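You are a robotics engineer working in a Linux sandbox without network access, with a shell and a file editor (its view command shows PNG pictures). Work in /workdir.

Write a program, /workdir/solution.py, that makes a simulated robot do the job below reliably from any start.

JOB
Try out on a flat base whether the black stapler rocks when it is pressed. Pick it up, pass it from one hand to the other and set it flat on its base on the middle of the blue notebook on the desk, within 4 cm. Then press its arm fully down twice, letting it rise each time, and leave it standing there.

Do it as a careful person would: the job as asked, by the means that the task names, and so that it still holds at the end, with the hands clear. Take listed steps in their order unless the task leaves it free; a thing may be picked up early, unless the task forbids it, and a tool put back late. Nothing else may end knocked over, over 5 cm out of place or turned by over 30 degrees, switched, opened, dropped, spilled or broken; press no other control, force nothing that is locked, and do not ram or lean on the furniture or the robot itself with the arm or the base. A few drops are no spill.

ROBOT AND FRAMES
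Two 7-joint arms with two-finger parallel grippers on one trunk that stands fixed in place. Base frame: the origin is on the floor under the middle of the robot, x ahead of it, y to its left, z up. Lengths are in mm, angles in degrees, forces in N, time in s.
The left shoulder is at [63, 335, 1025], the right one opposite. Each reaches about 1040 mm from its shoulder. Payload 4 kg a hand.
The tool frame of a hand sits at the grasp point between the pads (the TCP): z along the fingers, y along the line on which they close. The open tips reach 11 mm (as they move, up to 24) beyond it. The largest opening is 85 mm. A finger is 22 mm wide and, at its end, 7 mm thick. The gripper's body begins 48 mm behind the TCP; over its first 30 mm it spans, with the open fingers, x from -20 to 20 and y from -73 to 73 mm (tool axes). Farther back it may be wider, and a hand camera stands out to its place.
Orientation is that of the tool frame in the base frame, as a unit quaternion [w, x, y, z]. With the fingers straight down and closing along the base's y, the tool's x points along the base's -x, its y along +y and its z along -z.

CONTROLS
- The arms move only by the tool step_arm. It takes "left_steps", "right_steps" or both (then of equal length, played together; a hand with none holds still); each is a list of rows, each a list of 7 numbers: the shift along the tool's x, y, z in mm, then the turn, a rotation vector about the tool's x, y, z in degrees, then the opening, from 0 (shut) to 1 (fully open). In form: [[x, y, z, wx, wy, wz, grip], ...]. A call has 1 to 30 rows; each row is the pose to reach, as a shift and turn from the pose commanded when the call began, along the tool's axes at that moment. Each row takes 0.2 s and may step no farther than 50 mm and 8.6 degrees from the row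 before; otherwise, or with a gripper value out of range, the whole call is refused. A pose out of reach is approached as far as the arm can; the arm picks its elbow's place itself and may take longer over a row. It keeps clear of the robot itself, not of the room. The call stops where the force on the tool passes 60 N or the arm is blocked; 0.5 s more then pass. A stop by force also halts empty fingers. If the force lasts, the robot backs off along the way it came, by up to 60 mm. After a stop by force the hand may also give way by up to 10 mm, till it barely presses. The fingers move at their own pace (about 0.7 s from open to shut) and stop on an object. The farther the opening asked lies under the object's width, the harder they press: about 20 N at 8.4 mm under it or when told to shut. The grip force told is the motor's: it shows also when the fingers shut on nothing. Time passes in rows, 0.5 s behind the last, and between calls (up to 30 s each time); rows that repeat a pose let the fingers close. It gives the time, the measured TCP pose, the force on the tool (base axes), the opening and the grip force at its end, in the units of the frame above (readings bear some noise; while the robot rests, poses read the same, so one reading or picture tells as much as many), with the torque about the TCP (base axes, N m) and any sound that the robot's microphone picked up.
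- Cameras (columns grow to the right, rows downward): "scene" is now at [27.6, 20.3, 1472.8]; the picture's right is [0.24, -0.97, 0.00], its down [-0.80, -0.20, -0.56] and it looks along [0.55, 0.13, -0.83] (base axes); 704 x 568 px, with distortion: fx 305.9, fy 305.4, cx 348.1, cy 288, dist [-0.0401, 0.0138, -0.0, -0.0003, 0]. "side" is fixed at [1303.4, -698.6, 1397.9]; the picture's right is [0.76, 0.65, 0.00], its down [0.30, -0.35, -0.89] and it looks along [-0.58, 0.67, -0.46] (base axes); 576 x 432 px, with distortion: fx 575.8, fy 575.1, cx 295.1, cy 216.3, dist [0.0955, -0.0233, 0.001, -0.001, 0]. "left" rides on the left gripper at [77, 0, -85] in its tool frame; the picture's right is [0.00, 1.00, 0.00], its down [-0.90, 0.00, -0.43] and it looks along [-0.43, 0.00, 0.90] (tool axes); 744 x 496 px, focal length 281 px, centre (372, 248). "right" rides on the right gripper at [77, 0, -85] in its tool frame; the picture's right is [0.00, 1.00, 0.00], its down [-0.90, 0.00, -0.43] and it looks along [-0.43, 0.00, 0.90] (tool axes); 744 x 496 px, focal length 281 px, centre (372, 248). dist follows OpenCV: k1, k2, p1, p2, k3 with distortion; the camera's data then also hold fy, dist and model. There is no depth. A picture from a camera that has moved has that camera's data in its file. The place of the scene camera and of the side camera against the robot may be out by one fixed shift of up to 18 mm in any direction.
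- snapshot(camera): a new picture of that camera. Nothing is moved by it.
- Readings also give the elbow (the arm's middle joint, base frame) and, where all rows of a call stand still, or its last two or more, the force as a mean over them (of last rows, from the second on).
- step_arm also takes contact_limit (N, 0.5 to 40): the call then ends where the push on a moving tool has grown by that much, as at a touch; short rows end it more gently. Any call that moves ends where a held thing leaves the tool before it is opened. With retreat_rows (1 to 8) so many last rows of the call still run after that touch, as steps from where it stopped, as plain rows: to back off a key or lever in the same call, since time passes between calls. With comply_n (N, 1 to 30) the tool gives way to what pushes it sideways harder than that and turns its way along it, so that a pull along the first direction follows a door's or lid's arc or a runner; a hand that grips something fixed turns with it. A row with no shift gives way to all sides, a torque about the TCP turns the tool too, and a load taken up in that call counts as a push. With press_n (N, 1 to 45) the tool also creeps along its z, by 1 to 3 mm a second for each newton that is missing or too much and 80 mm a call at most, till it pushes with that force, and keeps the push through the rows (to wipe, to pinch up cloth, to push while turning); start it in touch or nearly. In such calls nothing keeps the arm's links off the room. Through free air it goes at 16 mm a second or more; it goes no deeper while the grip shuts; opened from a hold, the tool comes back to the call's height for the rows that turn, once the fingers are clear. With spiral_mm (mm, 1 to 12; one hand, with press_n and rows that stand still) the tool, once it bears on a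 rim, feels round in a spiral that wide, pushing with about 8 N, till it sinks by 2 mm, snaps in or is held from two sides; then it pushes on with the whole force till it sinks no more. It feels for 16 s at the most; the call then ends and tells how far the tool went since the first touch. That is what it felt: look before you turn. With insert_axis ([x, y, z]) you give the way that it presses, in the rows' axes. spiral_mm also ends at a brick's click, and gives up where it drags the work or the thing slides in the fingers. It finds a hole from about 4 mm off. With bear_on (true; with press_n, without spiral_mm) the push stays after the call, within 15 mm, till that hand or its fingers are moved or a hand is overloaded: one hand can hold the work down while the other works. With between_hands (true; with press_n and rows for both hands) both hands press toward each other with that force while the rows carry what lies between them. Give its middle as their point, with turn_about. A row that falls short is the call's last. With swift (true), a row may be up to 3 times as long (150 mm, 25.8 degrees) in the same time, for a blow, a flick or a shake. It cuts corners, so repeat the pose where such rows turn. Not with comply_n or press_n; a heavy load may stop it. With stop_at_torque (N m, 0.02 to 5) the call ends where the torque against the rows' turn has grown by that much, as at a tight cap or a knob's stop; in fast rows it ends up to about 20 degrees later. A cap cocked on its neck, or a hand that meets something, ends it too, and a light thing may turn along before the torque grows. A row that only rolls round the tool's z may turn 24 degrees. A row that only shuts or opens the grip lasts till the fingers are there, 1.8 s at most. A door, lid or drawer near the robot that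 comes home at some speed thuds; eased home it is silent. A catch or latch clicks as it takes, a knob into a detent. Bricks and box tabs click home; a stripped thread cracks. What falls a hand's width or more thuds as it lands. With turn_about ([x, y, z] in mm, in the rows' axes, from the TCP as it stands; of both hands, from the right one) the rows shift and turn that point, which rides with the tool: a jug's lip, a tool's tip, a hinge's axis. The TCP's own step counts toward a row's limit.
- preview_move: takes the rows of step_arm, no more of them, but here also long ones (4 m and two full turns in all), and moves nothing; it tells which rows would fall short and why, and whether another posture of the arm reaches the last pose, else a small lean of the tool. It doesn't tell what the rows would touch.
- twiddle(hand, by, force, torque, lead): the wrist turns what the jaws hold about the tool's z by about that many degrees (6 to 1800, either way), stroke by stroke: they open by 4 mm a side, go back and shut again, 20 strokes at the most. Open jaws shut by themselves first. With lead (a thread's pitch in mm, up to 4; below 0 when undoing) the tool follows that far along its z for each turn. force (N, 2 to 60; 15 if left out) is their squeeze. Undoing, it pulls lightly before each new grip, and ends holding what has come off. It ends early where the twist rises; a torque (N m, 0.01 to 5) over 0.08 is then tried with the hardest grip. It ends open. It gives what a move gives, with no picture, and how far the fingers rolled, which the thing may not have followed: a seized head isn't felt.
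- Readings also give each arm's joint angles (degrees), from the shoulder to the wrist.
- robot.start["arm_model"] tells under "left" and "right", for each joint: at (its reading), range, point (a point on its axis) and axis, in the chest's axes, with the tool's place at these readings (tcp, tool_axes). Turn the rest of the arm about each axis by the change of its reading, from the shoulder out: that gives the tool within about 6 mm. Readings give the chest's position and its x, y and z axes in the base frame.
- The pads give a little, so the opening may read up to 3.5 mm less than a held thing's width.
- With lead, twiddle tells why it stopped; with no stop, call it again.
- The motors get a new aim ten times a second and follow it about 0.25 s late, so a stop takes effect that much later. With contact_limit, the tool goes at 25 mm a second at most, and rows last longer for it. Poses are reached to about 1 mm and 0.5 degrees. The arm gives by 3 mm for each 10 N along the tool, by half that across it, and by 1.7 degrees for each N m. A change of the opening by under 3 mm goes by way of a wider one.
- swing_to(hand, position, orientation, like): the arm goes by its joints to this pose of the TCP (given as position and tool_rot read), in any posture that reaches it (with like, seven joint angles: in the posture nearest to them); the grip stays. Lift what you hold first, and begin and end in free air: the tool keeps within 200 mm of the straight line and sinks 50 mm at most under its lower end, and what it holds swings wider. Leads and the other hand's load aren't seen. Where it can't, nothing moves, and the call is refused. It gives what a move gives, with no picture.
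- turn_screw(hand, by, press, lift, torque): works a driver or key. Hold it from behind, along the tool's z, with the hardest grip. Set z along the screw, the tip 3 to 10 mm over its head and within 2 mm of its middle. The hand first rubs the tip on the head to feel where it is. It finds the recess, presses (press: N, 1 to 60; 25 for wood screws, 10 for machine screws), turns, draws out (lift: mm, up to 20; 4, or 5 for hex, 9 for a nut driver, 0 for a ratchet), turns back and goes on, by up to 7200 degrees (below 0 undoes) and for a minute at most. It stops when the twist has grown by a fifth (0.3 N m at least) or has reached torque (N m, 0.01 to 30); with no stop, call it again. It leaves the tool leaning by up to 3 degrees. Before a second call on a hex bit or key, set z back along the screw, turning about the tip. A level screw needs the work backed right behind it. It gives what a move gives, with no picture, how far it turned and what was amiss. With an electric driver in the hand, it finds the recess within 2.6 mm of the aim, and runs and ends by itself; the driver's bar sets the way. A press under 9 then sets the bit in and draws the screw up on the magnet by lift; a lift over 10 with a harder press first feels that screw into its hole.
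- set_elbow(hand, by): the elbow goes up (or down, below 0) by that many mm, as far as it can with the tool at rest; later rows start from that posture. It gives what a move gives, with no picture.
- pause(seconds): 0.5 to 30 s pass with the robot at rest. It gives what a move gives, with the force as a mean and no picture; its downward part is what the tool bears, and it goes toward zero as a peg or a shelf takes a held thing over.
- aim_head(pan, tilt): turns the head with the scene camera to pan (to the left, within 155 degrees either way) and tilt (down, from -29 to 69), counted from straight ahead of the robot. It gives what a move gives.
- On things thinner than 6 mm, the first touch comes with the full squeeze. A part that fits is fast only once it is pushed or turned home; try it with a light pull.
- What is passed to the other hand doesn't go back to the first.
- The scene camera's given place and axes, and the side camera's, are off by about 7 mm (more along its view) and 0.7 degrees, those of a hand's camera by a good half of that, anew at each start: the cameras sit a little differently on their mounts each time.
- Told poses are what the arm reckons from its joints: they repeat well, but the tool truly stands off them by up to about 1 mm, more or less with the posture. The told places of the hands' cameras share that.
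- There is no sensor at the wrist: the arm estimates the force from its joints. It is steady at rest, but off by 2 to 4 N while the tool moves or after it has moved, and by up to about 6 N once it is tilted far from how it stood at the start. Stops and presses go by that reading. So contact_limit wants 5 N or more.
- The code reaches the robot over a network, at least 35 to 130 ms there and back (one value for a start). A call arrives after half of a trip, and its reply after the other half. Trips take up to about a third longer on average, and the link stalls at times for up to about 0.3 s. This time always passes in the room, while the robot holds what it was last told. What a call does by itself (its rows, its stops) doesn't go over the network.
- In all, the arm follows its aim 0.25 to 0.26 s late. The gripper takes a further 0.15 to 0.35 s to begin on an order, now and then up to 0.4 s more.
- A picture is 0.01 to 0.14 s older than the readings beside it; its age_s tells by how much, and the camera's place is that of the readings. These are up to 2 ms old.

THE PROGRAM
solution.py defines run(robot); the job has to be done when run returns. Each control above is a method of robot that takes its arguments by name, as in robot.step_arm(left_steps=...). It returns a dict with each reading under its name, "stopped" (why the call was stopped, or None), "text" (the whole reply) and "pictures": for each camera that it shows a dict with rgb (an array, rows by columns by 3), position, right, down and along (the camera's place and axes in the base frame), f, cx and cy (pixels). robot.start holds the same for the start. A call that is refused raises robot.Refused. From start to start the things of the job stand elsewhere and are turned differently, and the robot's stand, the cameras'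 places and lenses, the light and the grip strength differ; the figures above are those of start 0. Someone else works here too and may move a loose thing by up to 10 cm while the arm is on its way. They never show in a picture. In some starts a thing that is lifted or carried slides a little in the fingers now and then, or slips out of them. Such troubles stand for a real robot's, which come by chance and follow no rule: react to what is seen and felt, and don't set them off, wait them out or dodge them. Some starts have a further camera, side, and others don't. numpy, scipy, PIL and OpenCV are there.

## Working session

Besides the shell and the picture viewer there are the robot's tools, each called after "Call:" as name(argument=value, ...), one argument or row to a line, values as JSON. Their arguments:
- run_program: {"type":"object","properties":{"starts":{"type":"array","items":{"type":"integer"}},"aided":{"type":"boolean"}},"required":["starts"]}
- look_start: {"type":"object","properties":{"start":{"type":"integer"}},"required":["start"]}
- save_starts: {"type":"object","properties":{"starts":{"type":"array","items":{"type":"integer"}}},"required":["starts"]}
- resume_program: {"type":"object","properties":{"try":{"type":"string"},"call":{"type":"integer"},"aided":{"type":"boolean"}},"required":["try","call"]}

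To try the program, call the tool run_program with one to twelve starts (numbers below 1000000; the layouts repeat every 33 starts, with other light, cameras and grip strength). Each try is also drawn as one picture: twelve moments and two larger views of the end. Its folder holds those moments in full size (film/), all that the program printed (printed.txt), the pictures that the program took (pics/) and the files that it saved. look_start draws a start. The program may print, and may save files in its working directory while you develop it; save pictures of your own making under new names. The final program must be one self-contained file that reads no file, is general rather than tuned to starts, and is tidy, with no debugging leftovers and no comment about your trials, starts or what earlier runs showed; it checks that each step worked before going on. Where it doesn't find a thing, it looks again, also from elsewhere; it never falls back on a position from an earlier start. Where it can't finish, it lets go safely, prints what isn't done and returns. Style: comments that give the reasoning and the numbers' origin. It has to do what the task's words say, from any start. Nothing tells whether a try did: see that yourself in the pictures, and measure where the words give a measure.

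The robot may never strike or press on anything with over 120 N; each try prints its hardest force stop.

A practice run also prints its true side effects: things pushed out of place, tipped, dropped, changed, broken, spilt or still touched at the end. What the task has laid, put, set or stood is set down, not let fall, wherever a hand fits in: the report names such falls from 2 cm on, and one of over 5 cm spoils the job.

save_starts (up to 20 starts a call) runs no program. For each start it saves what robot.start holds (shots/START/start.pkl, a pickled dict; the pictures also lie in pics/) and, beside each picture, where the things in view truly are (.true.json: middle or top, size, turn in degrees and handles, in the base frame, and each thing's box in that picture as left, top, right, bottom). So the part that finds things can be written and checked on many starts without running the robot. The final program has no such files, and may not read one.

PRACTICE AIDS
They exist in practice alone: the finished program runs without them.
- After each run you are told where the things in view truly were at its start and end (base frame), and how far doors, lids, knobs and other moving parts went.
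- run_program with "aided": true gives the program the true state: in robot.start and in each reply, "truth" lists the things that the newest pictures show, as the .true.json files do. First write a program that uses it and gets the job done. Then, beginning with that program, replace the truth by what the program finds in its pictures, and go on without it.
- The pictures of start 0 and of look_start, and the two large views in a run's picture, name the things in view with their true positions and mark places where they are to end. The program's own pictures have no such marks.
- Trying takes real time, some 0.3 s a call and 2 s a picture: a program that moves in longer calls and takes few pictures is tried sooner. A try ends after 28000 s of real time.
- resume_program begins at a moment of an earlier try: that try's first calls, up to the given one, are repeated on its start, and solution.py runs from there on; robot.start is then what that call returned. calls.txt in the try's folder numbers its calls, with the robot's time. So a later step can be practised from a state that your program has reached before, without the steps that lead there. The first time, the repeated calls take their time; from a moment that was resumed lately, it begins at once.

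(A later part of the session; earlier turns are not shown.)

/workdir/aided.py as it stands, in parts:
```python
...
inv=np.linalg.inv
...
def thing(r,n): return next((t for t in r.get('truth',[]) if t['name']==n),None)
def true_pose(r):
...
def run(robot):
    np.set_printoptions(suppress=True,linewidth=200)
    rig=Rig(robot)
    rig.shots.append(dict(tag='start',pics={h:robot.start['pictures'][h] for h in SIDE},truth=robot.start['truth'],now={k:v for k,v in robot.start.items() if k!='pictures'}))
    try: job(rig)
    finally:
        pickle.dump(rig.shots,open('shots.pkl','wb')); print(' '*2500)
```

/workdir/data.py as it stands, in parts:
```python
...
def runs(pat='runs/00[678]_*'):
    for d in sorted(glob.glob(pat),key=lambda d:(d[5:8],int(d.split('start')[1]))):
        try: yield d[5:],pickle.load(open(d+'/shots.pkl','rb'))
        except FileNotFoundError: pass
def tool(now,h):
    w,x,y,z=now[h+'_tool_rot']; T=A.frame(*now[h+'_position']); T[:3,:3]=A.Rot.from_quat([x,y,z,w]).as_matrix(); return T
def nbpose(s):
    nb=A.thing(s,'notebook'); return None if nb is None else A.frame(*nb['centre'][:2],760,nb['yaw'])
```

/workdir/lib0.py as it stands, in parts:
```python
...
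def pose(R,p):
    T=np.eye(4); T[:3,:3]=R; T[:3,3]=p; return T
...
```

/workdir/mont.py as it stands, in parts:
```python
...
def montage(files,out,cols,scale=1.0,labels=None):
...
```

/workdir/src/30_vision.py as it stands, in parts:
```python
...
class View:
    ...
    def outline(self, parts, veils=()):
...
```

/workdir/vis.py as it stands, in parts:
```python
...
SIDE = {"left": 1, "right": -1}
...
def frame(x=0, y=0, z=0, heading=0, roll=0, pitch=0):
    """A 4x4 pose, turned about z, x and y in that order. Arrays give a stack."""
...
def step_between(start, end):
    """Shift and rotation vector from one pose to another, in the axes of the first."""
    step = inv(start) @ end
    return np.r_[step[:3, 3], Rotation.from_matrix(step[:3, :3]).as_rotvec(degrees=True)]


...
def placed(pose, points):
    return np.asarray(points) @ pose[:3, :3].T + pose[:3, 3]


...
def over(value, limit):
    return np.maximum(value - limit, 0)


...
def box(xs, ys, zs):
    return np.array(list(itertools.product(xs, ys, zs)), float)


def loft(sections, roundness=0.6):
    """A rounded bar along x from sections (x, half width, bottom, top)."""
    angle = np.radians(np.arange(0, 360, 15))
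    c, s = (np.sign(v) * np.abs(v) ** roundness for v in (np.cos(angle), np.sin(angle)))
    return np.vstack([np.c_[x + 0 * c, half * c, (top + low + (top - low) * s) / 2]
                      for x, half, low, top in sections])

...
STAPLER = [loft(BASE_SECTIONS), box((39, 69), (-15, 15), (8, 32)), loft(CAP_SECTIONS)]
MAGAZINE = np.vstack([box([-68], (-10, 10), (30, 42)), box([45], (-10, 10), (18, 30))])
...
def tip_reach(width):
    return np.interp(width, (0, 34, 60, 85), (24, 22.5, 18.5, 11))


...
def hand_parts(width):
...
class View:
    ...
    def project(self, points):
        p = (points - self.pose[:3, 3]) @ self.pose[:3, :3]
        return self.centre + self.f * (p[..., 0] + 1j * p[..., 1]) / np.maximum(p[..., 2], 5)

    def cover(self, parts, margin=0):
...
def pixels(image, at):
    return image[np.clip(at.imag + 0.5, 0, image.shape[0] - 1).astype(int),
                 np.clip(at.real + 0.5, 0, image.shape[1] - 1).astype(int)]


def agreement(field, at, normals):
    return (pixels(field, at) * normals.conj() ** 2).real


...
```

```bash
cd /workdir && for f in src/*.py data.py cal1.py mont.py sq.sh; do echo "=== $f"; cat $f; done
```

```text
=== src/10_geometry.py
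import itertools

import cv2
import numpy as np
from numpy.linalg import inv, norm
from scipy.spatial.transform import Rotation

SIDE = {"left": 1, "right": -1}
OTHER = {"left": "right", "right": "left"}


# ------------------------------------------------------------------- geometry

def frame(x=0, y=0, z=0, heading=0, roll=0, pitch=0):
    """A 4x4 pose, turned about z, x and y in that order. Arrays give a stack."""
    v = np.stack(np.broadcast_arrays(x, y, z, heading, roll, pitch), -1).astype(float)
    turn = Rotation.from_euler("ZXY", v[..., 3:].reshape(-1, 3), degrees=True)
    pose = np.zeros(v.shape[:-1] + (4, 4))
    pose[..., :3, :3] = turn.as_matrix().reshape(v.shape[:-1] + (3, 3))
    pose[..., :3, 3] = v[..., :3]
    pose[..., 3, 3] = 1
    return pose


def numbers(pose):
    """The six numbers that frame() makes this pose from."""
    return np.r_[pose[:3, 3], Rotation.from_matrix(pose[:3, :3]).as_euler("ZXY", degrees=True)]


def step_between(start, end):
    """Shift and rotation vector from one pose to another, in the axes of the first."""
    step = inv(start) @ end
    return np.r_[step[:3, 3], Rotation.from_matrix(step[:3, :3]).as_rotvec(degrees=True)]


def near(a, b, mm, degrees):
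    step = step_between(a, b)
    return norm(step[:3]) < mm and norm(step[3:]) < degrees


def placed(pose, points):
    return np.asarray(points) @ pose[:3, :3].T + pose[:3, 3]


def raised(pose, mm):
    return frame(z=mm) @ pose


def backed(tool, mm):
    return tool @ frame(z=-mm)


def tilt(pose):
    return np.degrees(np.arccos(np.clip(pose[..., 2, 2], -1, 1)))


def unit(v):
    return v / norm(v, axis=-1, keepdims=True)


def over(value, limit):
    return np.maximum(value - limit, 0)


def grid(*axes):
    return [a.ravel() for a in np.meshgrid(*axes, indexing="ij")]
=== src/20_shapes.py


def box(xs, ys, zs):
    return np.array(list(itertools.product(xs, ys, zs)), float)


def loft(sections, roundness=0.6):
    """A rounded bar along x from sections (x, half width, bottom, top)."""
    angle = np.radians(np.arange(0, 360, 15))
    c, s = (np.sign(v) * np.abs(v) ** roundness for v in (np.cos(angle), np.sin(angle)))
    return np.vstack([np.c_[x + 0 * c, half * c, (top + low + (top - low) * s) / 2]
                      for x, half, low, top in sections])

CAP_SECTIONS = [(-70,4,46,50),(-66,11,43,53.5),(-60,15.5,42,55.5),(-35,17.5,39,57.5),(0,17.5,35,55),(35,16.5,31,48),(66,14.5,27,39.5),(72,8,29,35)]
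BASE_SECTIONS = [(-75,9,2,6),(-72,16,0,8),(-64,19,0,8),(64,19,0,8),(72,16,0,8),(75,9,2,6)]
STAPLER = [loft(BASE_SECTIONS), box((39, 69), (-15, 15), (8, 32)), loft(CAP_SECTIONS)]
MAGAZINE = np.vstack([box([-68], (-10, 10), (30, 42)), box([45], (-10, 10), (18, 30))])
NOTEBOOK = [box((-75, 75), (-105, 105), (12.9, 13))]
DESK = 760.0


def tip_reach(width):
    return np.interp(width, (0, 34, 60, 85), (24, 22.5, 18.5, 11))


def pads(width):
    tip = tip_reach(width)
    return [box((-11, 11), (s * width / 2, s * (width / 2 + 7)), (tip - 37.5, tip)) for s in (-1, 1)]


def hand_parts(width):
    tip, half = tip_reach(width), width / 2
    parts = [box((-20, 20), (-42, 42), (-95, -48)),      # palm
             box((-39, 39), (-39, 39), (-350, -92)),     # body and wrist
             box((38, 102), (-15, 15), (-120, -78)),     # camera on its bracket
             box((36, 88), (-43, 43), (-158, -133)),     # housing behind the camera
             box((-56, -33), (-15, 15), (-115, -76))]    # box opposite the camera
    for s in (-1, 1):
        parts.append(box((-11, 11), (s * half, s * (half + 14)), (tip - 40, tip)))
        parts.append(np.vstack([box((-17, 17), (s * half, s * (half + 30)), [tip - 38]),
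                                box((-20, 20), (s * 5, s * 70), (-85, -62))]))
    return parts
=== src/30_vision.py


def edge_field(rgb, blur):
    r, g, b = np.moveaxis(np.log(cv2.GaussianBlur(rgb.astype(np.float32), (0, 0), blur) + 12), 2, 0)
    field = 0
    for channel in (g, 1.5 * (r - b)):
        down, right = np.gradient(channel)
        field = field + (right + 1j * down) ** 2
    size = 2 * round(2 * blur) + 1
    return field / (cv2.dilate(np.abs(field), np.ones((size, size))) + (0.03 / blur) ** 2)


class View:
    def __init__(self, picture, mount, robot_parts):
        self.pose = frame(*picture["position"])
        self.pose[:3, :3] = np.c_[picture["right"], picture["down"], picture["along"]]
        self.pose = self.pose @ mount
        self.rgb, self.f = picture["rgb"], picture["f"]
        self.centre = picture["cx"] + 1j * picture["cy"]
        self.edges, self.soft_edges = edge_field(self.rgb, 1.0), edge_field(self.rgb, 2.5)
        self.hidden = self.cover(robot_parts, 5)

    def project(self, points):
        p = (points - self.pose[:3, 3]) @ self.pose[:3, :3]
        return self.centre + self.f * (p[..., 0] + 1j * p[..., 1]) / np.maximum(p[..., 2], 5)

    def cover(self, parts, margin=0):
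        mask = np.zeros(self.rgb.shape[:2], np.uint8)
        for part in parts:
            if ((part - self.pose[:3, 3]) @ self.pose[:3, 2]).mean() > 25:
                at = self.project(part)
                cv2.fillConvexPoly(mask, cv2.convexHull(np.c_[at.real, at.imag].round().astype(np.int32)), 1)
        mask[[0, -1]] = mask[:, [0, -1]] = 1
        return cv2.dilate(mask, np.ones((2 * margin + 1,) * 2)) > 0

    def outline(self, parts, veils=()):
        points, normals = [], []
        for part in parts:
            at = self.project(part)
            ring = cv2.convexHull(np.c_[at.real, at.imag].astype(np.float32), returnPoints=False).ravel()
            ring = np.r_[ring, ring[0]]
            sides = np.diff(at[ring])
            run = np.r_[0, np.cumsum(np.abs(sides))]
            index = np.interp(np.arange(1, run[-1], max(3, run[-1] / 120)), run, np.arange(len(ring)))
            k, share = index.astype(int), index[:, None] % 1
            points.append(part[ring[k]] * (1 - share) + part[ring[k + 1]] * share)
            normals.append(-1j * sides[k] / np.abs(sides[k]))
        points, normals = np.vstack(points), np.concatenate(normals)
        outside = self.project(points) + 2 * normals
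        keep = ~(pixels(self.cover([*parts, *veils]), outside) | pixels(self.hidden, outside))
        return points[keep], normals[keep]


def pixels(image, at):
    return image[np.clip(at.imag + 0.5, 0, image.shape[0] - 1).astype(int),
                 np.clip(at.real + 0.5, 0, image.shape[1] - 1).astype(int)]


def agreement(field, at, normals):
    return (pixels(field, at) * normals.conj() ** 2).real


def fit(views, parts, veils, guess, doubt, reaches=(8, 6, 4, 3, 2, 2, 1.5, 1.5)):
    pose = guess
    nudges = frame(*np.eye(6))
    for reach in reaches:
        rows, rights, found = [np.diag(1 / np.array(doubt, float))], [step_between(pose, guess) / doubt], []
        for view in views:
            points, normals = view.outline(*([placed(pose, p) for p in group] for group in (parts, veils)))
            at = view.project(points)
            offsets = np.arange(-np.ceil(2.5 * reach), np.ceil(2.5 * reach) + 1)
            match = over(agreement(view.edges, at[:, None] + normals[:, None] * offsets, normals[:, None]), 0)
            belief = match ** 2 * np.exp(-0.5 * (offsets / reach) ** 2)
            belief *= np.abs(offsets - offsets[belief.argmax(1), None]) <= 1
            shift = belief @ offsets / (belief.sum(1) + 1e-9)
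            weight = np.sqrt(belief.max(1)) / (1.5 * reach)
            own = placed(inv(pose), points)
            slope = np.stack([((view.project(placed(pose @ n, own)) - at) / normals).real for n in nudges], 1)
            rows.append(slope * weight[:, None])
            rights.append(shift * weight)
            found.append(np.sqrt(belief.max(1)))
        pose = pose @ frame(*np.linalg.lstsq(np.vstack(rows), np.concatenate(rights), rcond=None)[0])
    found = np.concatenate(found)
    return found.sum() / (len(found) + 20), pose
=== data.py
import pickle,glob,numpy as np
import aided as A
def runs(pat='runs/00[678]_*'):
    for d in sorted(glob.glob(pat),key=lambda d:(d[5:8],int(d.split('start')[1]))):
        try: yield d[5:],pickle.load(open(d+'/shots.pkl','rb'))
        except FileNotFoundError: pass
def tool(now,h):
    w,x,y,z=now[h+'_tool_rot']; T=A.frame(*now[h+'_position']); T[:3,:3]=A.Rot.from_quat([x,y,z,w]).as_matrix(); return T
def nbpose(s):
    nb=A.thing(s,'notebook'); return None if nb is None else A.frame(*nb['centre'][:2],760,nb['yaw'])
=== cal1.py
from data import *
from vis import *
from mont import *
np.set_printoptions(suppress=True,linewidth=160)
ims=[]
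for n,sh in runs():
    if n[9:] not in('0','8','14','30'): continue
    for h in('left','right'):
        s=sh[1]; T=tool(s['now'],h); v=View(s['pics'][h],np.eye(4),[])
        P=pads(85.2); best=max((fit([v],P,[],T@frame(x,y,z),[4,4,4,.1,.1,.1]) for x,y,z in itertools.product((-3,3),repeat=3)),key=lambda t:t[0])
        print(n,h,round(best[0],2),step_between(T,best[1]).round(1))
        im=cv2.resize((255*(v.rgb[...,::-1]/255)**.6).astype(np.uint8),None,fx=3,fy=3,interpolation=cv2.INTER_CUBIC)
        for u in v.project(v.outline([placed(best[1],p) for p in P])[0]): cv2.circle(im,(int(u.real*3+1.5),int(u.imag*3+1.5)),1,(0,255,0),-1)
        ims.append(np.hstack([im[810:1320,510:840],im[810:1320,1390:1720]]))
montage(ims[:6],'viz/m.png',3,0.9)
=== mont.py
import cv2,numpy as np,sys
def montage(files,out,cols,scale=1.0,labels=None):
    ims=[]
    for i,f in enumerate(files):
        im=cv2.imread(f) if isinstance(f,str) else f.copy()
        im=cv2.resize(im,None,fx=scale,fy=scale,interpolation=cv2.INTER_AREA if scale<1 else cv2.INTER_CUBIC)
        if labels: cv2.putText(im,str(labels[i]),(5,20),0,0.7,(0,255,255),2)
        ims.append(im)
    H=max(i.shape[0] for i in ims);W=max(i.shape[1] for i in ims)
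    rows=(len(ims)+cols-1)//cols
    M=np.zeros((rows*H,cols*W,3),np.uint8)
    for k,i in enumerate(ims): M[k//cols*H:k//cols*H+i.shape[0],k%cols*W:k%cols*W+i.shape[1]]=i
    cv2.imwrite(out,M)
=== sq.sh
sed 's/  */ /g; s/\. / /g; s/\[ /[/g; s/the commanded pose now lies on the row.s line, as far along as the tool got//g; s/the force on the tool changed by as much as was asked/CONTACT/g'
```

```bash
cd /workdir && cat > v1.py <<'E'
from data import *
from mont import *
import sys
for n,sh in runs():
    if n.endswith('start'+sys.argv[1]):
        print(n,[s['tag'] for s in sh])
        ims=[];lab=[]
        for s in sh:
            if s['tag'] in sys.argv[2].split(','):
                for h in('left','right'):
                    ims.append(s['pics'][h]['rgb'][...,::-1]);lab.append(s['tag']+' '+h)
        montage(ims[:12],'viz/m.png',4,0.6,lab);break
E
python v1.py 3 survey,hover,at,lifted,offer,carry
```

```text
007_start3 ['start', 'survey', 'hover', 'at', 'lifted', 'offer', 'both', 'passed', 'carry', 'over', 'over', 'placed', 'ready', 'pressed', 'end']
```

View /workdir/viz/m.png

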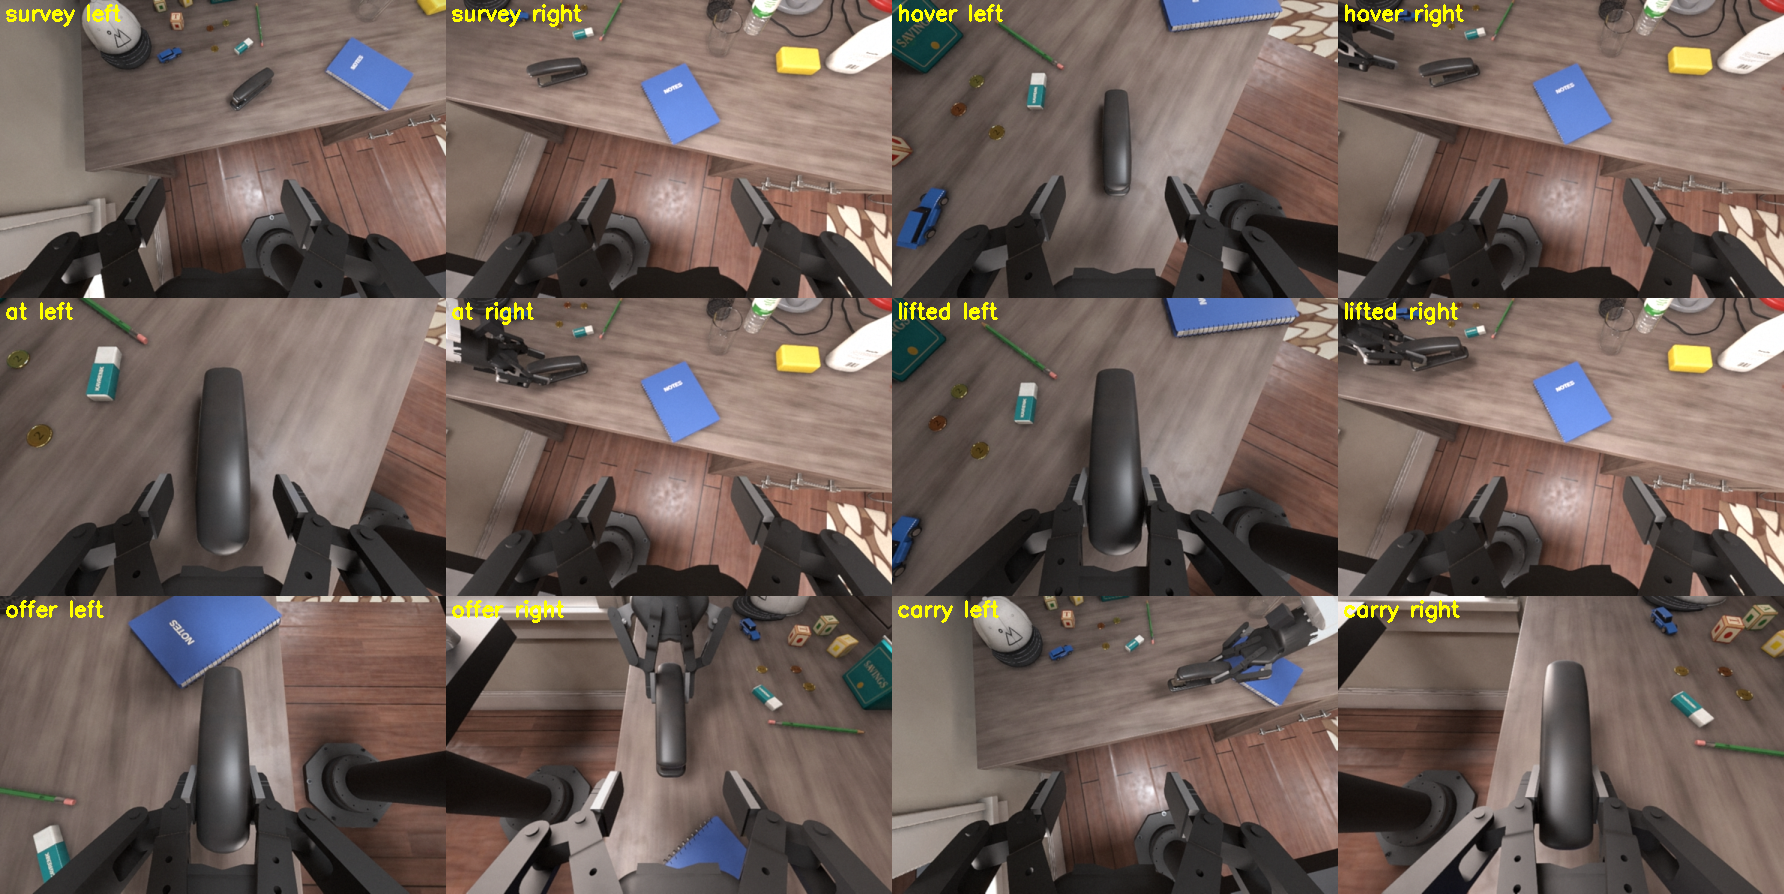

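```bash
cd /workdir && cat > v2.py <<'E'
from data import *
from vis import *
from mont import *
ims=[];lab=[]
for n,sh in runs():
    for s in sh:
        if s['tag'] in('survey','end','start'):
            S=A.true_pose(s)
            if S is None: continue
            for h in('left','right'):
                v=View(s['pics'][h],np.eye(4),[]); c=placed(inv(S),v.pose[:3,3]); d=norm(c); u=v.project(placed(S,[0,0,28]))
                if 80<u.real<660 and 60<u.imag<300: ims.append((d/(abs(c[1])/d+.1),v.rgb[int(u.imag)-55:int(u.imag)+55,int(u.real)-75:int(u.real)+75,::-1],n))
ims.sort(key=lambda t:t[0])
montage([(255*(i[1]/255)**.6).astype(np.uint8) for i in ims[:9]],'viz/m.png',3,4,[i[2] for i in ims[:9]])
print(A.thing(sh[1],'stapler'),A.thing(sh[1],'notebook'))
E
python v2.py
```

```text
{'name': 'stapler', 'centre': [787.0, 408.0, 776.0], 'size': [150.0, 38.0, 32.0], 'yaw': -12.0, 'tilt': 0, 'foot_top_z': [760.0, 792.0]} {'name': 'notebook', 'centre': [844.0, 50.0, 766.0], 'size': [155.0, 210.0, 13.0], 'yaw': 88.0, 'tilt': 0, 'foot_top_z': [760.0, 773.0]}
```

View /workdir/viz/m.png

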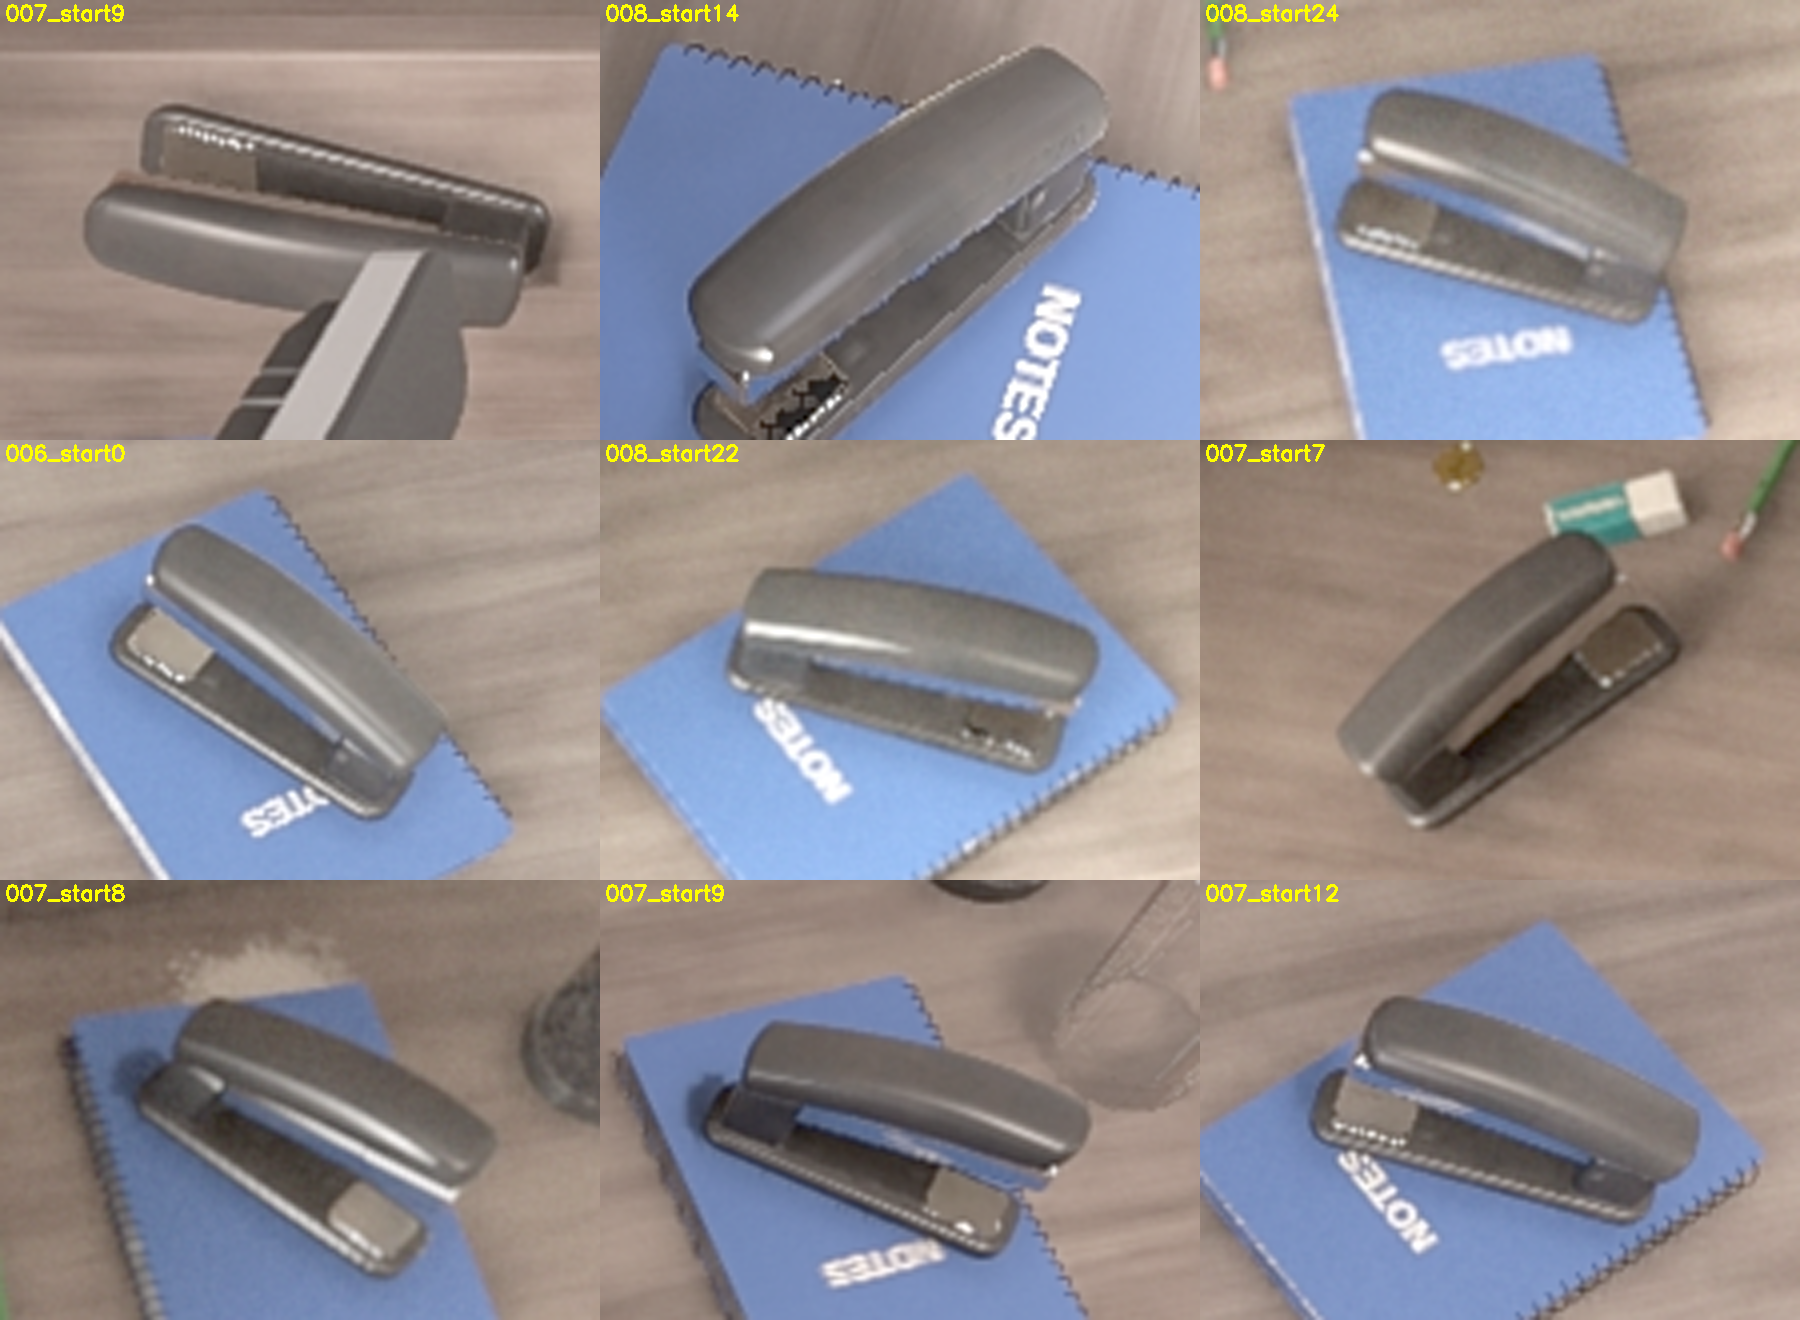

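```bash
cd /workdir && cat > bundle.py <<'E'
from data import *
from vis import *
import scipy.sparse as sp, scipy.sparse.linalg as spl
np.set_printoptions(suppress=True,linewidth=180,precision=1)
cap0=np.array([(-71,5,46,50),(-67,11,43,53.5),(-59,15.5,42,55.5),(-40,17,40,57.5),(-15,17.5,37,56.5),(12,17.5,34,53),(42,16.5,30,46),(70,15,27,38)],float)
p0=np.r_[cap0.ravel(),0.6, 75,9,72,16,64,19,8, 39,69,15, 75,105, 11,-2,7,35,0]
sig=np.r_[np.c_[[3,.1,.01,.01,.01,.01,.01,3],np.full((8,3),3.)].ravel(),.2, 2,2,.01,2,.01,2,2, 3,3,3, 3,3, 1,3,2,3,1]
def shapes(p,width):
    b=p[33:40]; base=[(-b[0],b[1],2,b[6]-2),(-b[2],b[3],0,b[6]),(-b[4],b[5],0,b[6])]; base+=[(-x,*r) for x,*r in base]
    tip=tip_reach(width)+p[46]; w=width/2+p[49]
    return dict(st=[loft(base),box(p[40:42],(-p[42],p[42]),(8,32)),loft(p[:32].reshape(8,4),p[32])],nb=[box((-p[43],p[43]),(-p[44],p[44]),(12.9,13))],
      pad=[box((-p[45],p[45]),(s*w,s*(w+p[47])),(tip-p[48],tip)) for s in(-1,1)])
def outline_idx(v,parts,veils,hidden):
    I,J,Sh,N=[],[],[],[];off=0
    for part in parts:
        at=v.project(part); ring=cv2.convexHull(np.c_[at.real,at.imag].astype(np.float32),returnPoints=False).ravel(); ring=np.r_[ring,ring[0]]
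        sides=np.diff(at[ring]); run=np.r_[0,np.cumsum(np.abs(sides))]
        index=np.interp(np.arange(1,run[-1],max(3,run[-1]/120)),run,np.arange(len(ring))); k=index.astype(int)
        I.append(ring[k]+off);J.append(ring[k+1]+off);Sh.append(index%1);N.append(-1j*sides[k]/np.abs(sides[k])); off+=len(part)
    I,J,Sh,N=map(np.concatenate,(I,J,Sh,N)); V=np.vstack(parts); P=V[I]*(1-Sh[:,None])+V[J]*Sh[:,None]
    o=v.project(P)+2*N; keep=~(pixels(v.cover([*parts,*veils]),o)|pixels(hidden,o))
    return I[keep],J[keep],Sh[keep,None],N[keep]
if __name__=='__main__':
  obs=[];mounts={};objs={}
  for n,sh in runs():
    for s in sh:
        if s['tag'] not in('start','survey','hover','at','placed','ready','end'): continue
        S=A.true_pose(s); N=nbpose(s); st=A.thing(s,'stapler')
        hp=[placed(tool(s['now'],h),q) for h in SIDE for q in hand_parts(s['now'][h+'_width'])]
        for h in SIDE:
            if n=='008_start20' and h=='left': continue
            v=View(s['pics'][h],np.eye(4),hp); v.nom=v.pose; v.soft_edges=None; v.rgb=np.broadcast_to(0,v.rgb.shape); v.edges=v.edges.astype(np.complex64); mounts[n,h]=np.eye(4); w=s['now'][h+'_width']
            for kind,T in(('st',S if st and st['tilt']==0 else None),('nb',N),('pad',tool(s['now'],h) if w>84 else None)):
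                if T is None or placed(inv(v.pose),T[:3,3])[2]<60: continue
                key=(n,kind,T.round(2).tobytes()); objs[key]=[T,T]
                obs.append((v,(n,h),kind,key,w,S))
  print(len(obs),flush=True)
  p=p0.copy(); nud=frame(*np.eye(6)*.1); mi={k:len(p)+6*i for i,k in enumerate(mounts)}; oi={k:len(p)+6*len(mi)+6*i for i,k in enumerate(objs)}; M=len(p)+6*len(mi)+6*len(oi)
  for it,reach in enumerate((12,10,8,8,6,6,4,4,3,3,2,2,2,1.5,1.5,1.5)):
    H=np.zeros((M,M));g=np.zeros(M);cache={};stat={}
    for v,mk,kind,key,w,S in obs:
        v.pose=v.nom@mounts[mk]; T=objs[key][1]; ck=(kind,w if kind=='pad' else 0)
        if ck not in cache:
            sh=shapes(p,w)[kind]; V=np.vstack(sh); cache[ck]=sh,V,np.array([(np.vstack(shapes(p+e*1e-3,w)[kind])-V)/1e-3 for e in np.eye(len(p))])
        sh,V,dV=cache[ck]
        veils=[] if S is None or kind=='pad' else [placed(S,q) for q in ([MAGAZINE] if kind=='st' else STAPLER+[MAGAZINE])]
        I,J,a,nr=outline_idx(v,[placed(T,q) for q in sh],veils,v.hidden if kind!='pad' else v.cover([],3))
        if len(I)<5: continue
        own=V[I]*(1-a)+V[J]*a; P=placed(T,own); at=v.project(P)
        rc=reach if kind!='nb' else min(reach,6)
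        offs=np.arange(-np.ceil(2.5*rc),np.ceil(2.5*rc)+1)
        be=over(agreement(v.edges,at[:,None]+nr[:,None]*offs,nr[:,None]),0)**2*np.exp(-.5*(offs/rc)**2); be*=np.abs(offs-offs[be.argmax(1),None])<=1
        shift=be@offs/(be.sum(1)+1e-9); wt=np.sqrt(be.max(1))/(1.5*reach)*(.5 if kind=='nb' else 1)*(.3 if kind=='pad' else 1)
        f=lambda Q:((v.project(Q)-at)/nr).real
        Js=f(P+.1*(dV[:,I]*(1-a)+dV[:,J]*a)@T[:3,:3].T).T/.1*(it>=4)
        Jm=np.stack([f(placed(v.pose@inv(q)@inv(v.pose),P)) for q in nud],1)/.1
        Jo=np.stack([f(placed(T@q,own)) for q in nud],1)/.1
        Jx=np.c_[Js,Jm,Jo]*wt[:,None]; ix=np.r_[:len(p),mi[mk]:mi[mk]+6,oi[key]:oi[key]+6]
        H[np.ix_(ix,ix)]+=Jx.T@Jx; g[ix]+=Jx.T@(shift*wt); stat.setdefault(kind,[]).append((np.sqrt(be.max(1)).mean(),np.median(np.abs(shift))))
    def prior(i,d,s): s=np.array(s,float); k=np.arange(i,i+len(s)); H[k,k]+=1/s**2; g[k]+=d/s**2
    prior(0,p0-p,sig)
    for k in mounts: prior(mi[k],step_between(mounts[k],np.eye(4)),[3,3,4,.4,.4,.4])
    for k in objs: prior(oi[k],step_between(objs[k][1],objs[k][0]),[.01]*6 if k[1]=='pad' else [.5,.5,.4,.1,.1,.3])
    d=np.linalg.solve(H,g); p+=d[:len(p)]
    for k in mounts: mounts[k]=mounts[k]@frame(*d[mi[k]:mi[k]+6])
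    for k in objs: objs[k][1]=objs[k][1]@frame(*d[oi[k]:oi[k]+6])
    print(it,{k:np.round(np.mean(v,0),2).tolist() for k,v in stat.items()},flush=True)
  print(p[:32].reshape(8,4),p[32].round(2),p[33:])
  Mn=np.array([step_between(np.eye(4),m) for m in mounts.values()]); print(Mn.mean(0).round(2).tolist(),Mn.std(0).round(2).tolist(),np.abs(Mn).max(0))
  pickle.dump((p,mounts),open('bundle.pkl','wb'))
E
grep -n "def step_between" -A4 vis.py | head; free -g | head -2
```

```text
30:def step_between(start, end):
31-    """Shift and rotation vector from one pose to another, in the axes of the first."""
32-    step = inv(start) @ end
33-    return np.r_[step[:3, 3], Rotation.from_matrix(step[:3, :3]).as_rotvec(degrees=True)]
34-
               total        used        free      shared  buff/cache   available
Mem:               3           0           2           0           1           3
```

```bash
cd /workdir && sed -i 's/v.edges=v.edges.astype(np.complex64)/v.edges=(np.dstack([v.edges.real,v.edges.imag])*127).astype(np.int8)/' bundle.py && sed -i "s/^if __name__/def agreement(F,at,n):\n    q=pixels(F,at)\/127; return ((q[...,0]+1j*q[...,1])*n.conj()**2).real\nif __name__/" bundle.py && time python bundle.py
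```

```text
1111
0 {'st': [0.75, 3.16], 'nb': [0.8, 2.81], 'pad': [0.69, 5.63]}
1 {'st': [0.77, 1.56], 'nb': [0.84, 1.69], 'pad': [0.71, 3.34]}
2 {'st': [0.77, 1.16], 'nb': [0.85, 1.39], 'pad': [0.7, 2.35]}
3 {'st': [0.77, 1.09], 'nb': [0.86, 1.31], 'pad': [0.71, 1.96]}
4 {'st': [0.76, 1.05], 'nb': [0.86, 1.32], 'pad': [0.69, 1.69]}
5 {'st': [0.77, 0.85], 'nb': [0.86, 1.12], 'pad': [0.69, 1.43]}
6 {'st': [0.75, 0.79], 'nb': [0.84, 1.06], 'pad': [0.66, 1.27]}
7 {'st': [0.75, 0.72], 'nb': [0.84, 0.99], 'pad': [0.67, 1.18]}
8 {'st': [0.74, 0.7], 'nb': [0.82, 0.98], 'pad': [0.65, 1.13]}
9 {'st': [0.74, 0.69], 'nb': [0.82, 0.97], 'pad': [0.65, 1.13]}
10 {'st': [0.7, 0.68], 'nb': [0.76, 0.95], 'pad': [0.59, 1.08]}
11 {'st': [0.69, 0.77], 'nb': [0.74, 1.08], 'pad': [0.59, 1.03]}
12 {'st': [0.65, 0.95], 'nb': [0.69, 1.23], 'pad': [0.59, 0.98]}
13 {'st': [0.56, 0.97], 'nb': [0.58, 1.12], 'pad': [0.54, 0.91]}
14 {'st': [0.5, 1.04], 'nb': [0.53, 1.15], 'pad': [0.53, 0.97]}
15 {'st': [0.42, 1.17], 'nb': [0.43, 1.31], 'pad': [0.49, 1.1]}
[[-62.6  -2.7  53.7  53.9]
 [-66.8   8.6  51.2  55.1]
 [-59.   14.3  61.1  65.5]
 [-40.   15.9  62.3  73.6]
 [-15.   17.3  52.1  65. ]
 [ 12.   18.9   8.   62.4]
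 [ 42.   20.8  -9.6  47.5]
 [ 76.5  15.   -9.   30.4]] 1.41 [ 74.6  10.5  72.   12.9  64.   16.4  14.9  30.7  67.1  16.9  75.8 102.2  10.   -0.7   8.   34.8  -0.3]
[0.54, 0.3, 0.43, 0.03, 0.22, -0.44] [9.09, 3.54, 5.22, 0.85, 1.32, 1.81] [40.6  9.  14.   2.6  3.8  6.7]
real	0m28.580s
user	0m27.686s
sys	0m1.036s
```

```bash
cd /workdir && sed -i 's/step_between(mounts\[k\],np.eye(4))/numbers(inv(mounts[k]))/; s/step_between(objs\[k\]\[1\],objs\[k\]\[0\])/numbers(inv(objs[k][1])@objs[k][0])/; s/\[.5,.5,.4,.1,.1,.3\]/[.5,.5,.4,.3,.1,.1]/' bundle.py && sed -i 's/\[step_between(pose, guess) \/ doubt\]/[numbers(inv(pose) @ guess) \/ doubt]/' src/30_vision.py && cat src/[123]0_*.py > vis.py && time python bundle.py
```

```text
1111
0 {'st': [0.75, 3.16], 'nb': [0.8, 2.81], 'pad': [0.69, 5.63]}
1 {'st': [0.77, 1.56], 'nb': [0.84, 1.7], 'pad': [0.71, 3.34]}
2 {'st': [0.77, 1.18], 'nb': [0.85, 1.43], 'pad': [0.7, 2.27]}
3 {'st': [0.77, 1.07], 'nb': [0.85, 1.33], 'pad': [0.71, 1.93]}
4 {'st': [0.76, 1.02], 'nb': [0.86, 1.32], 'pad': [0.68, 1.69]}
5 {'st': [0.77, 0.82], 'nb': [0.86, 1.13], 'pad': [0.69, 1.44]}
6 {'st': [0.75, 0.74], 'nb': [0.84, 1.05], 'pad': [0.66, 1.28]}
7 {'st': [0.76, 0.67], 'nb': [0.84, 0.93], 'pad': [0.67, 1.16]}
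8 {'st': [0.74, 0.62], 'nb': [0.83, 0.89], 'pad': [0.65, 1.09]}
9 {'st': [0.74, 0.58], 'nb': [0.83, 0.81], 'pad': [0.65, 1.05]}
10 {'st': [0.72, 0.52], 'nb': [0.8, 0.71], 'pad': [0.61, 0.92]}
11 {'st': [0.72, 0.49], 'nb': [0.81, 0.64], 'pad': [0.62, 0.87]}
12 {'st': [0.72, 0.48], 'nb': [0.81, 0.62], 'pad': [0.62, 0.84]}
13 {'st': [0.7, 0.43], 'nb': [0.78, 0.53], 'pad': [0.58, 0.73]}
14 {'st': [0.71, 0.41], 'nb': [0.79, 0.51], 'pad': [0.59, 0.7]}
15 {'st': [0.71, 0.41], 'nb': [0.79, 0.49], 'pad': [0.59, 0.69]}
[[-67.8   4.6  46.6  54.6]
 [-66.9  11.4  47.5  55.1]
 [-59.   16.   43.   59.2]
 [-40.   17.3  43.3  59.6]
 [-15.   17.7  40.3  59.8]
 [ 12.   17.7  37.7  55.8]
 [ 42.   17.4  32.   49.8]
 [ 70.4  16.2  27.8  41.3]] 0.98 [ 74.2   9.1  72.   15.   64.   18.9   8.6  33.2  62.   17.8  75.2 105.5   9.8  -1.6   8.2  34.2  -0.3]
[0.23, 0.64, -0.16, -0.01, 0.12, 0.08] [2.36, 2.22, 3.92, 0.25, 0.2, 0.32] [ 4.8  4.8 10.3  0.5  0.5  0.9]
real	0m28.830s
user	0m28.159s
sys	0m0.864s
```

```bash
cd /workdir && python - <<'E'
s=open('bundle.py').read()
s=s.replace("def shapes(p,width):","""def dome(sections,r):
    a=np.radians(np.arange(0,181,15)); c,s=(np.sign(v)*np.abs(v)**r for v in (np.cos(a),np.sin(a)))
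    return np.vstack([np.c_[x+0*c,half*c,low+(top-low)*s] for x,half,low,top in sections])
def shapes(p,width):""").replace("loft(p[:32].reshape(8,4),p[32])","dome(p[:32].reshape(8,4),p[32])").replace("loft(base)","dome(base,p[32])").replace("(-b[0],b[1],2,b[6]-2)","(-b[0],b[1],0,b[6]-2)")
s=s.replace("(12,10,8,8,6,6,4,4,3,3,2,2,2,1.5,1.5,1.5)","(12,10,8,8,6,6,4,4,3,3,3,3,2,2,2,2,2,1.5,1.5,1.5,1.5,1.5)")
open('bundle.py','w').write(s)
E
python bundle.py | tail -11
cat > ov.py <<'E'
from bundle import *
from mont import *
p,mounts=pickle.load(open('bundle.pkl','rb'))
ims=[]
for n,sh in runs('runs/007_start[39]'):
    for s in sh:
        if s['tag'] not in('hover','at','placed','end'): continue
        S=A.true_pose(s)
        for h in SIDE:
            v=View(s['pics'][h],mounts[n,h],[]); P=[placed(S,q) for q in shapes(p,85)['st']]
            at=v.project(np.vstack(P)); c=v.project(placed(S,[0,0,30])); c=(at.real.max()+at.real.min())/2+1j*(at.imag.max()+at.imag.min())/2; k=420/max(np.ptp(at.real),np.ptp(at.imag))
            im=cv2.warpAffine((255*(v.rgb[...,::-1]/255)**.6).astype(np.uint8),np.array([[k,0,225-k*c.real],[0,k,225-k*c.imag]]),(450,450),flags=cv2.INTER_CUBIC)
            for u in (v.project(v.outline(P)[0])-c)*k+225+225j: cv2.circle(im,(round(u.real),round(u.imag)),1,(0,255,0),-1)
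            for u in (v.project(placed(S,MAGAZINE))-c)*k+225+225j: cv2.circle(im,(round(u.real),round(u.imag)),2,(0,0,255),-1)
            ims.append(im)
montage(ims[:12],'viz/m.png',4,1)
E
python ov.py
```

```text
20 {'st': [0.7, 0.44], 'nb': [0.78, 0.55], 'pad': [0.59, 0.7]}
21 {'st': [0.7, 0.44], 'nb': [0.78, 0.55], 'pad': [0.58, 0.7]}
[[-67.7   5.8  46.7  53.7]
 [-66.9  11.2  48.6  53.1]
 [-59.   16.   47.5  55.3]
 [-40.   17.5  46.5  55.7]
 [-15.   17.9  41.9  56. ]
 [ 12.   18.   37.3  52.6]
 [ 42.   17.7  33.   46.1]
 [ 70.7  16.   29.4  39.3]] 0.45 [ 73.8   8.   72.   14.8  64.   18.1   7.8  31.5  62.4  17.8  75.1 105.3   9.7  -1.2   8.2  34.   -0.5]
[0.19, 0.53, 0.79, -0.02, 0.13, 0.08] [2.3, 2.19, 3.98, 0.25, 0.2, 0.32] [ 4.8  4.9 11.1  0.6  0.5  0.9]
```

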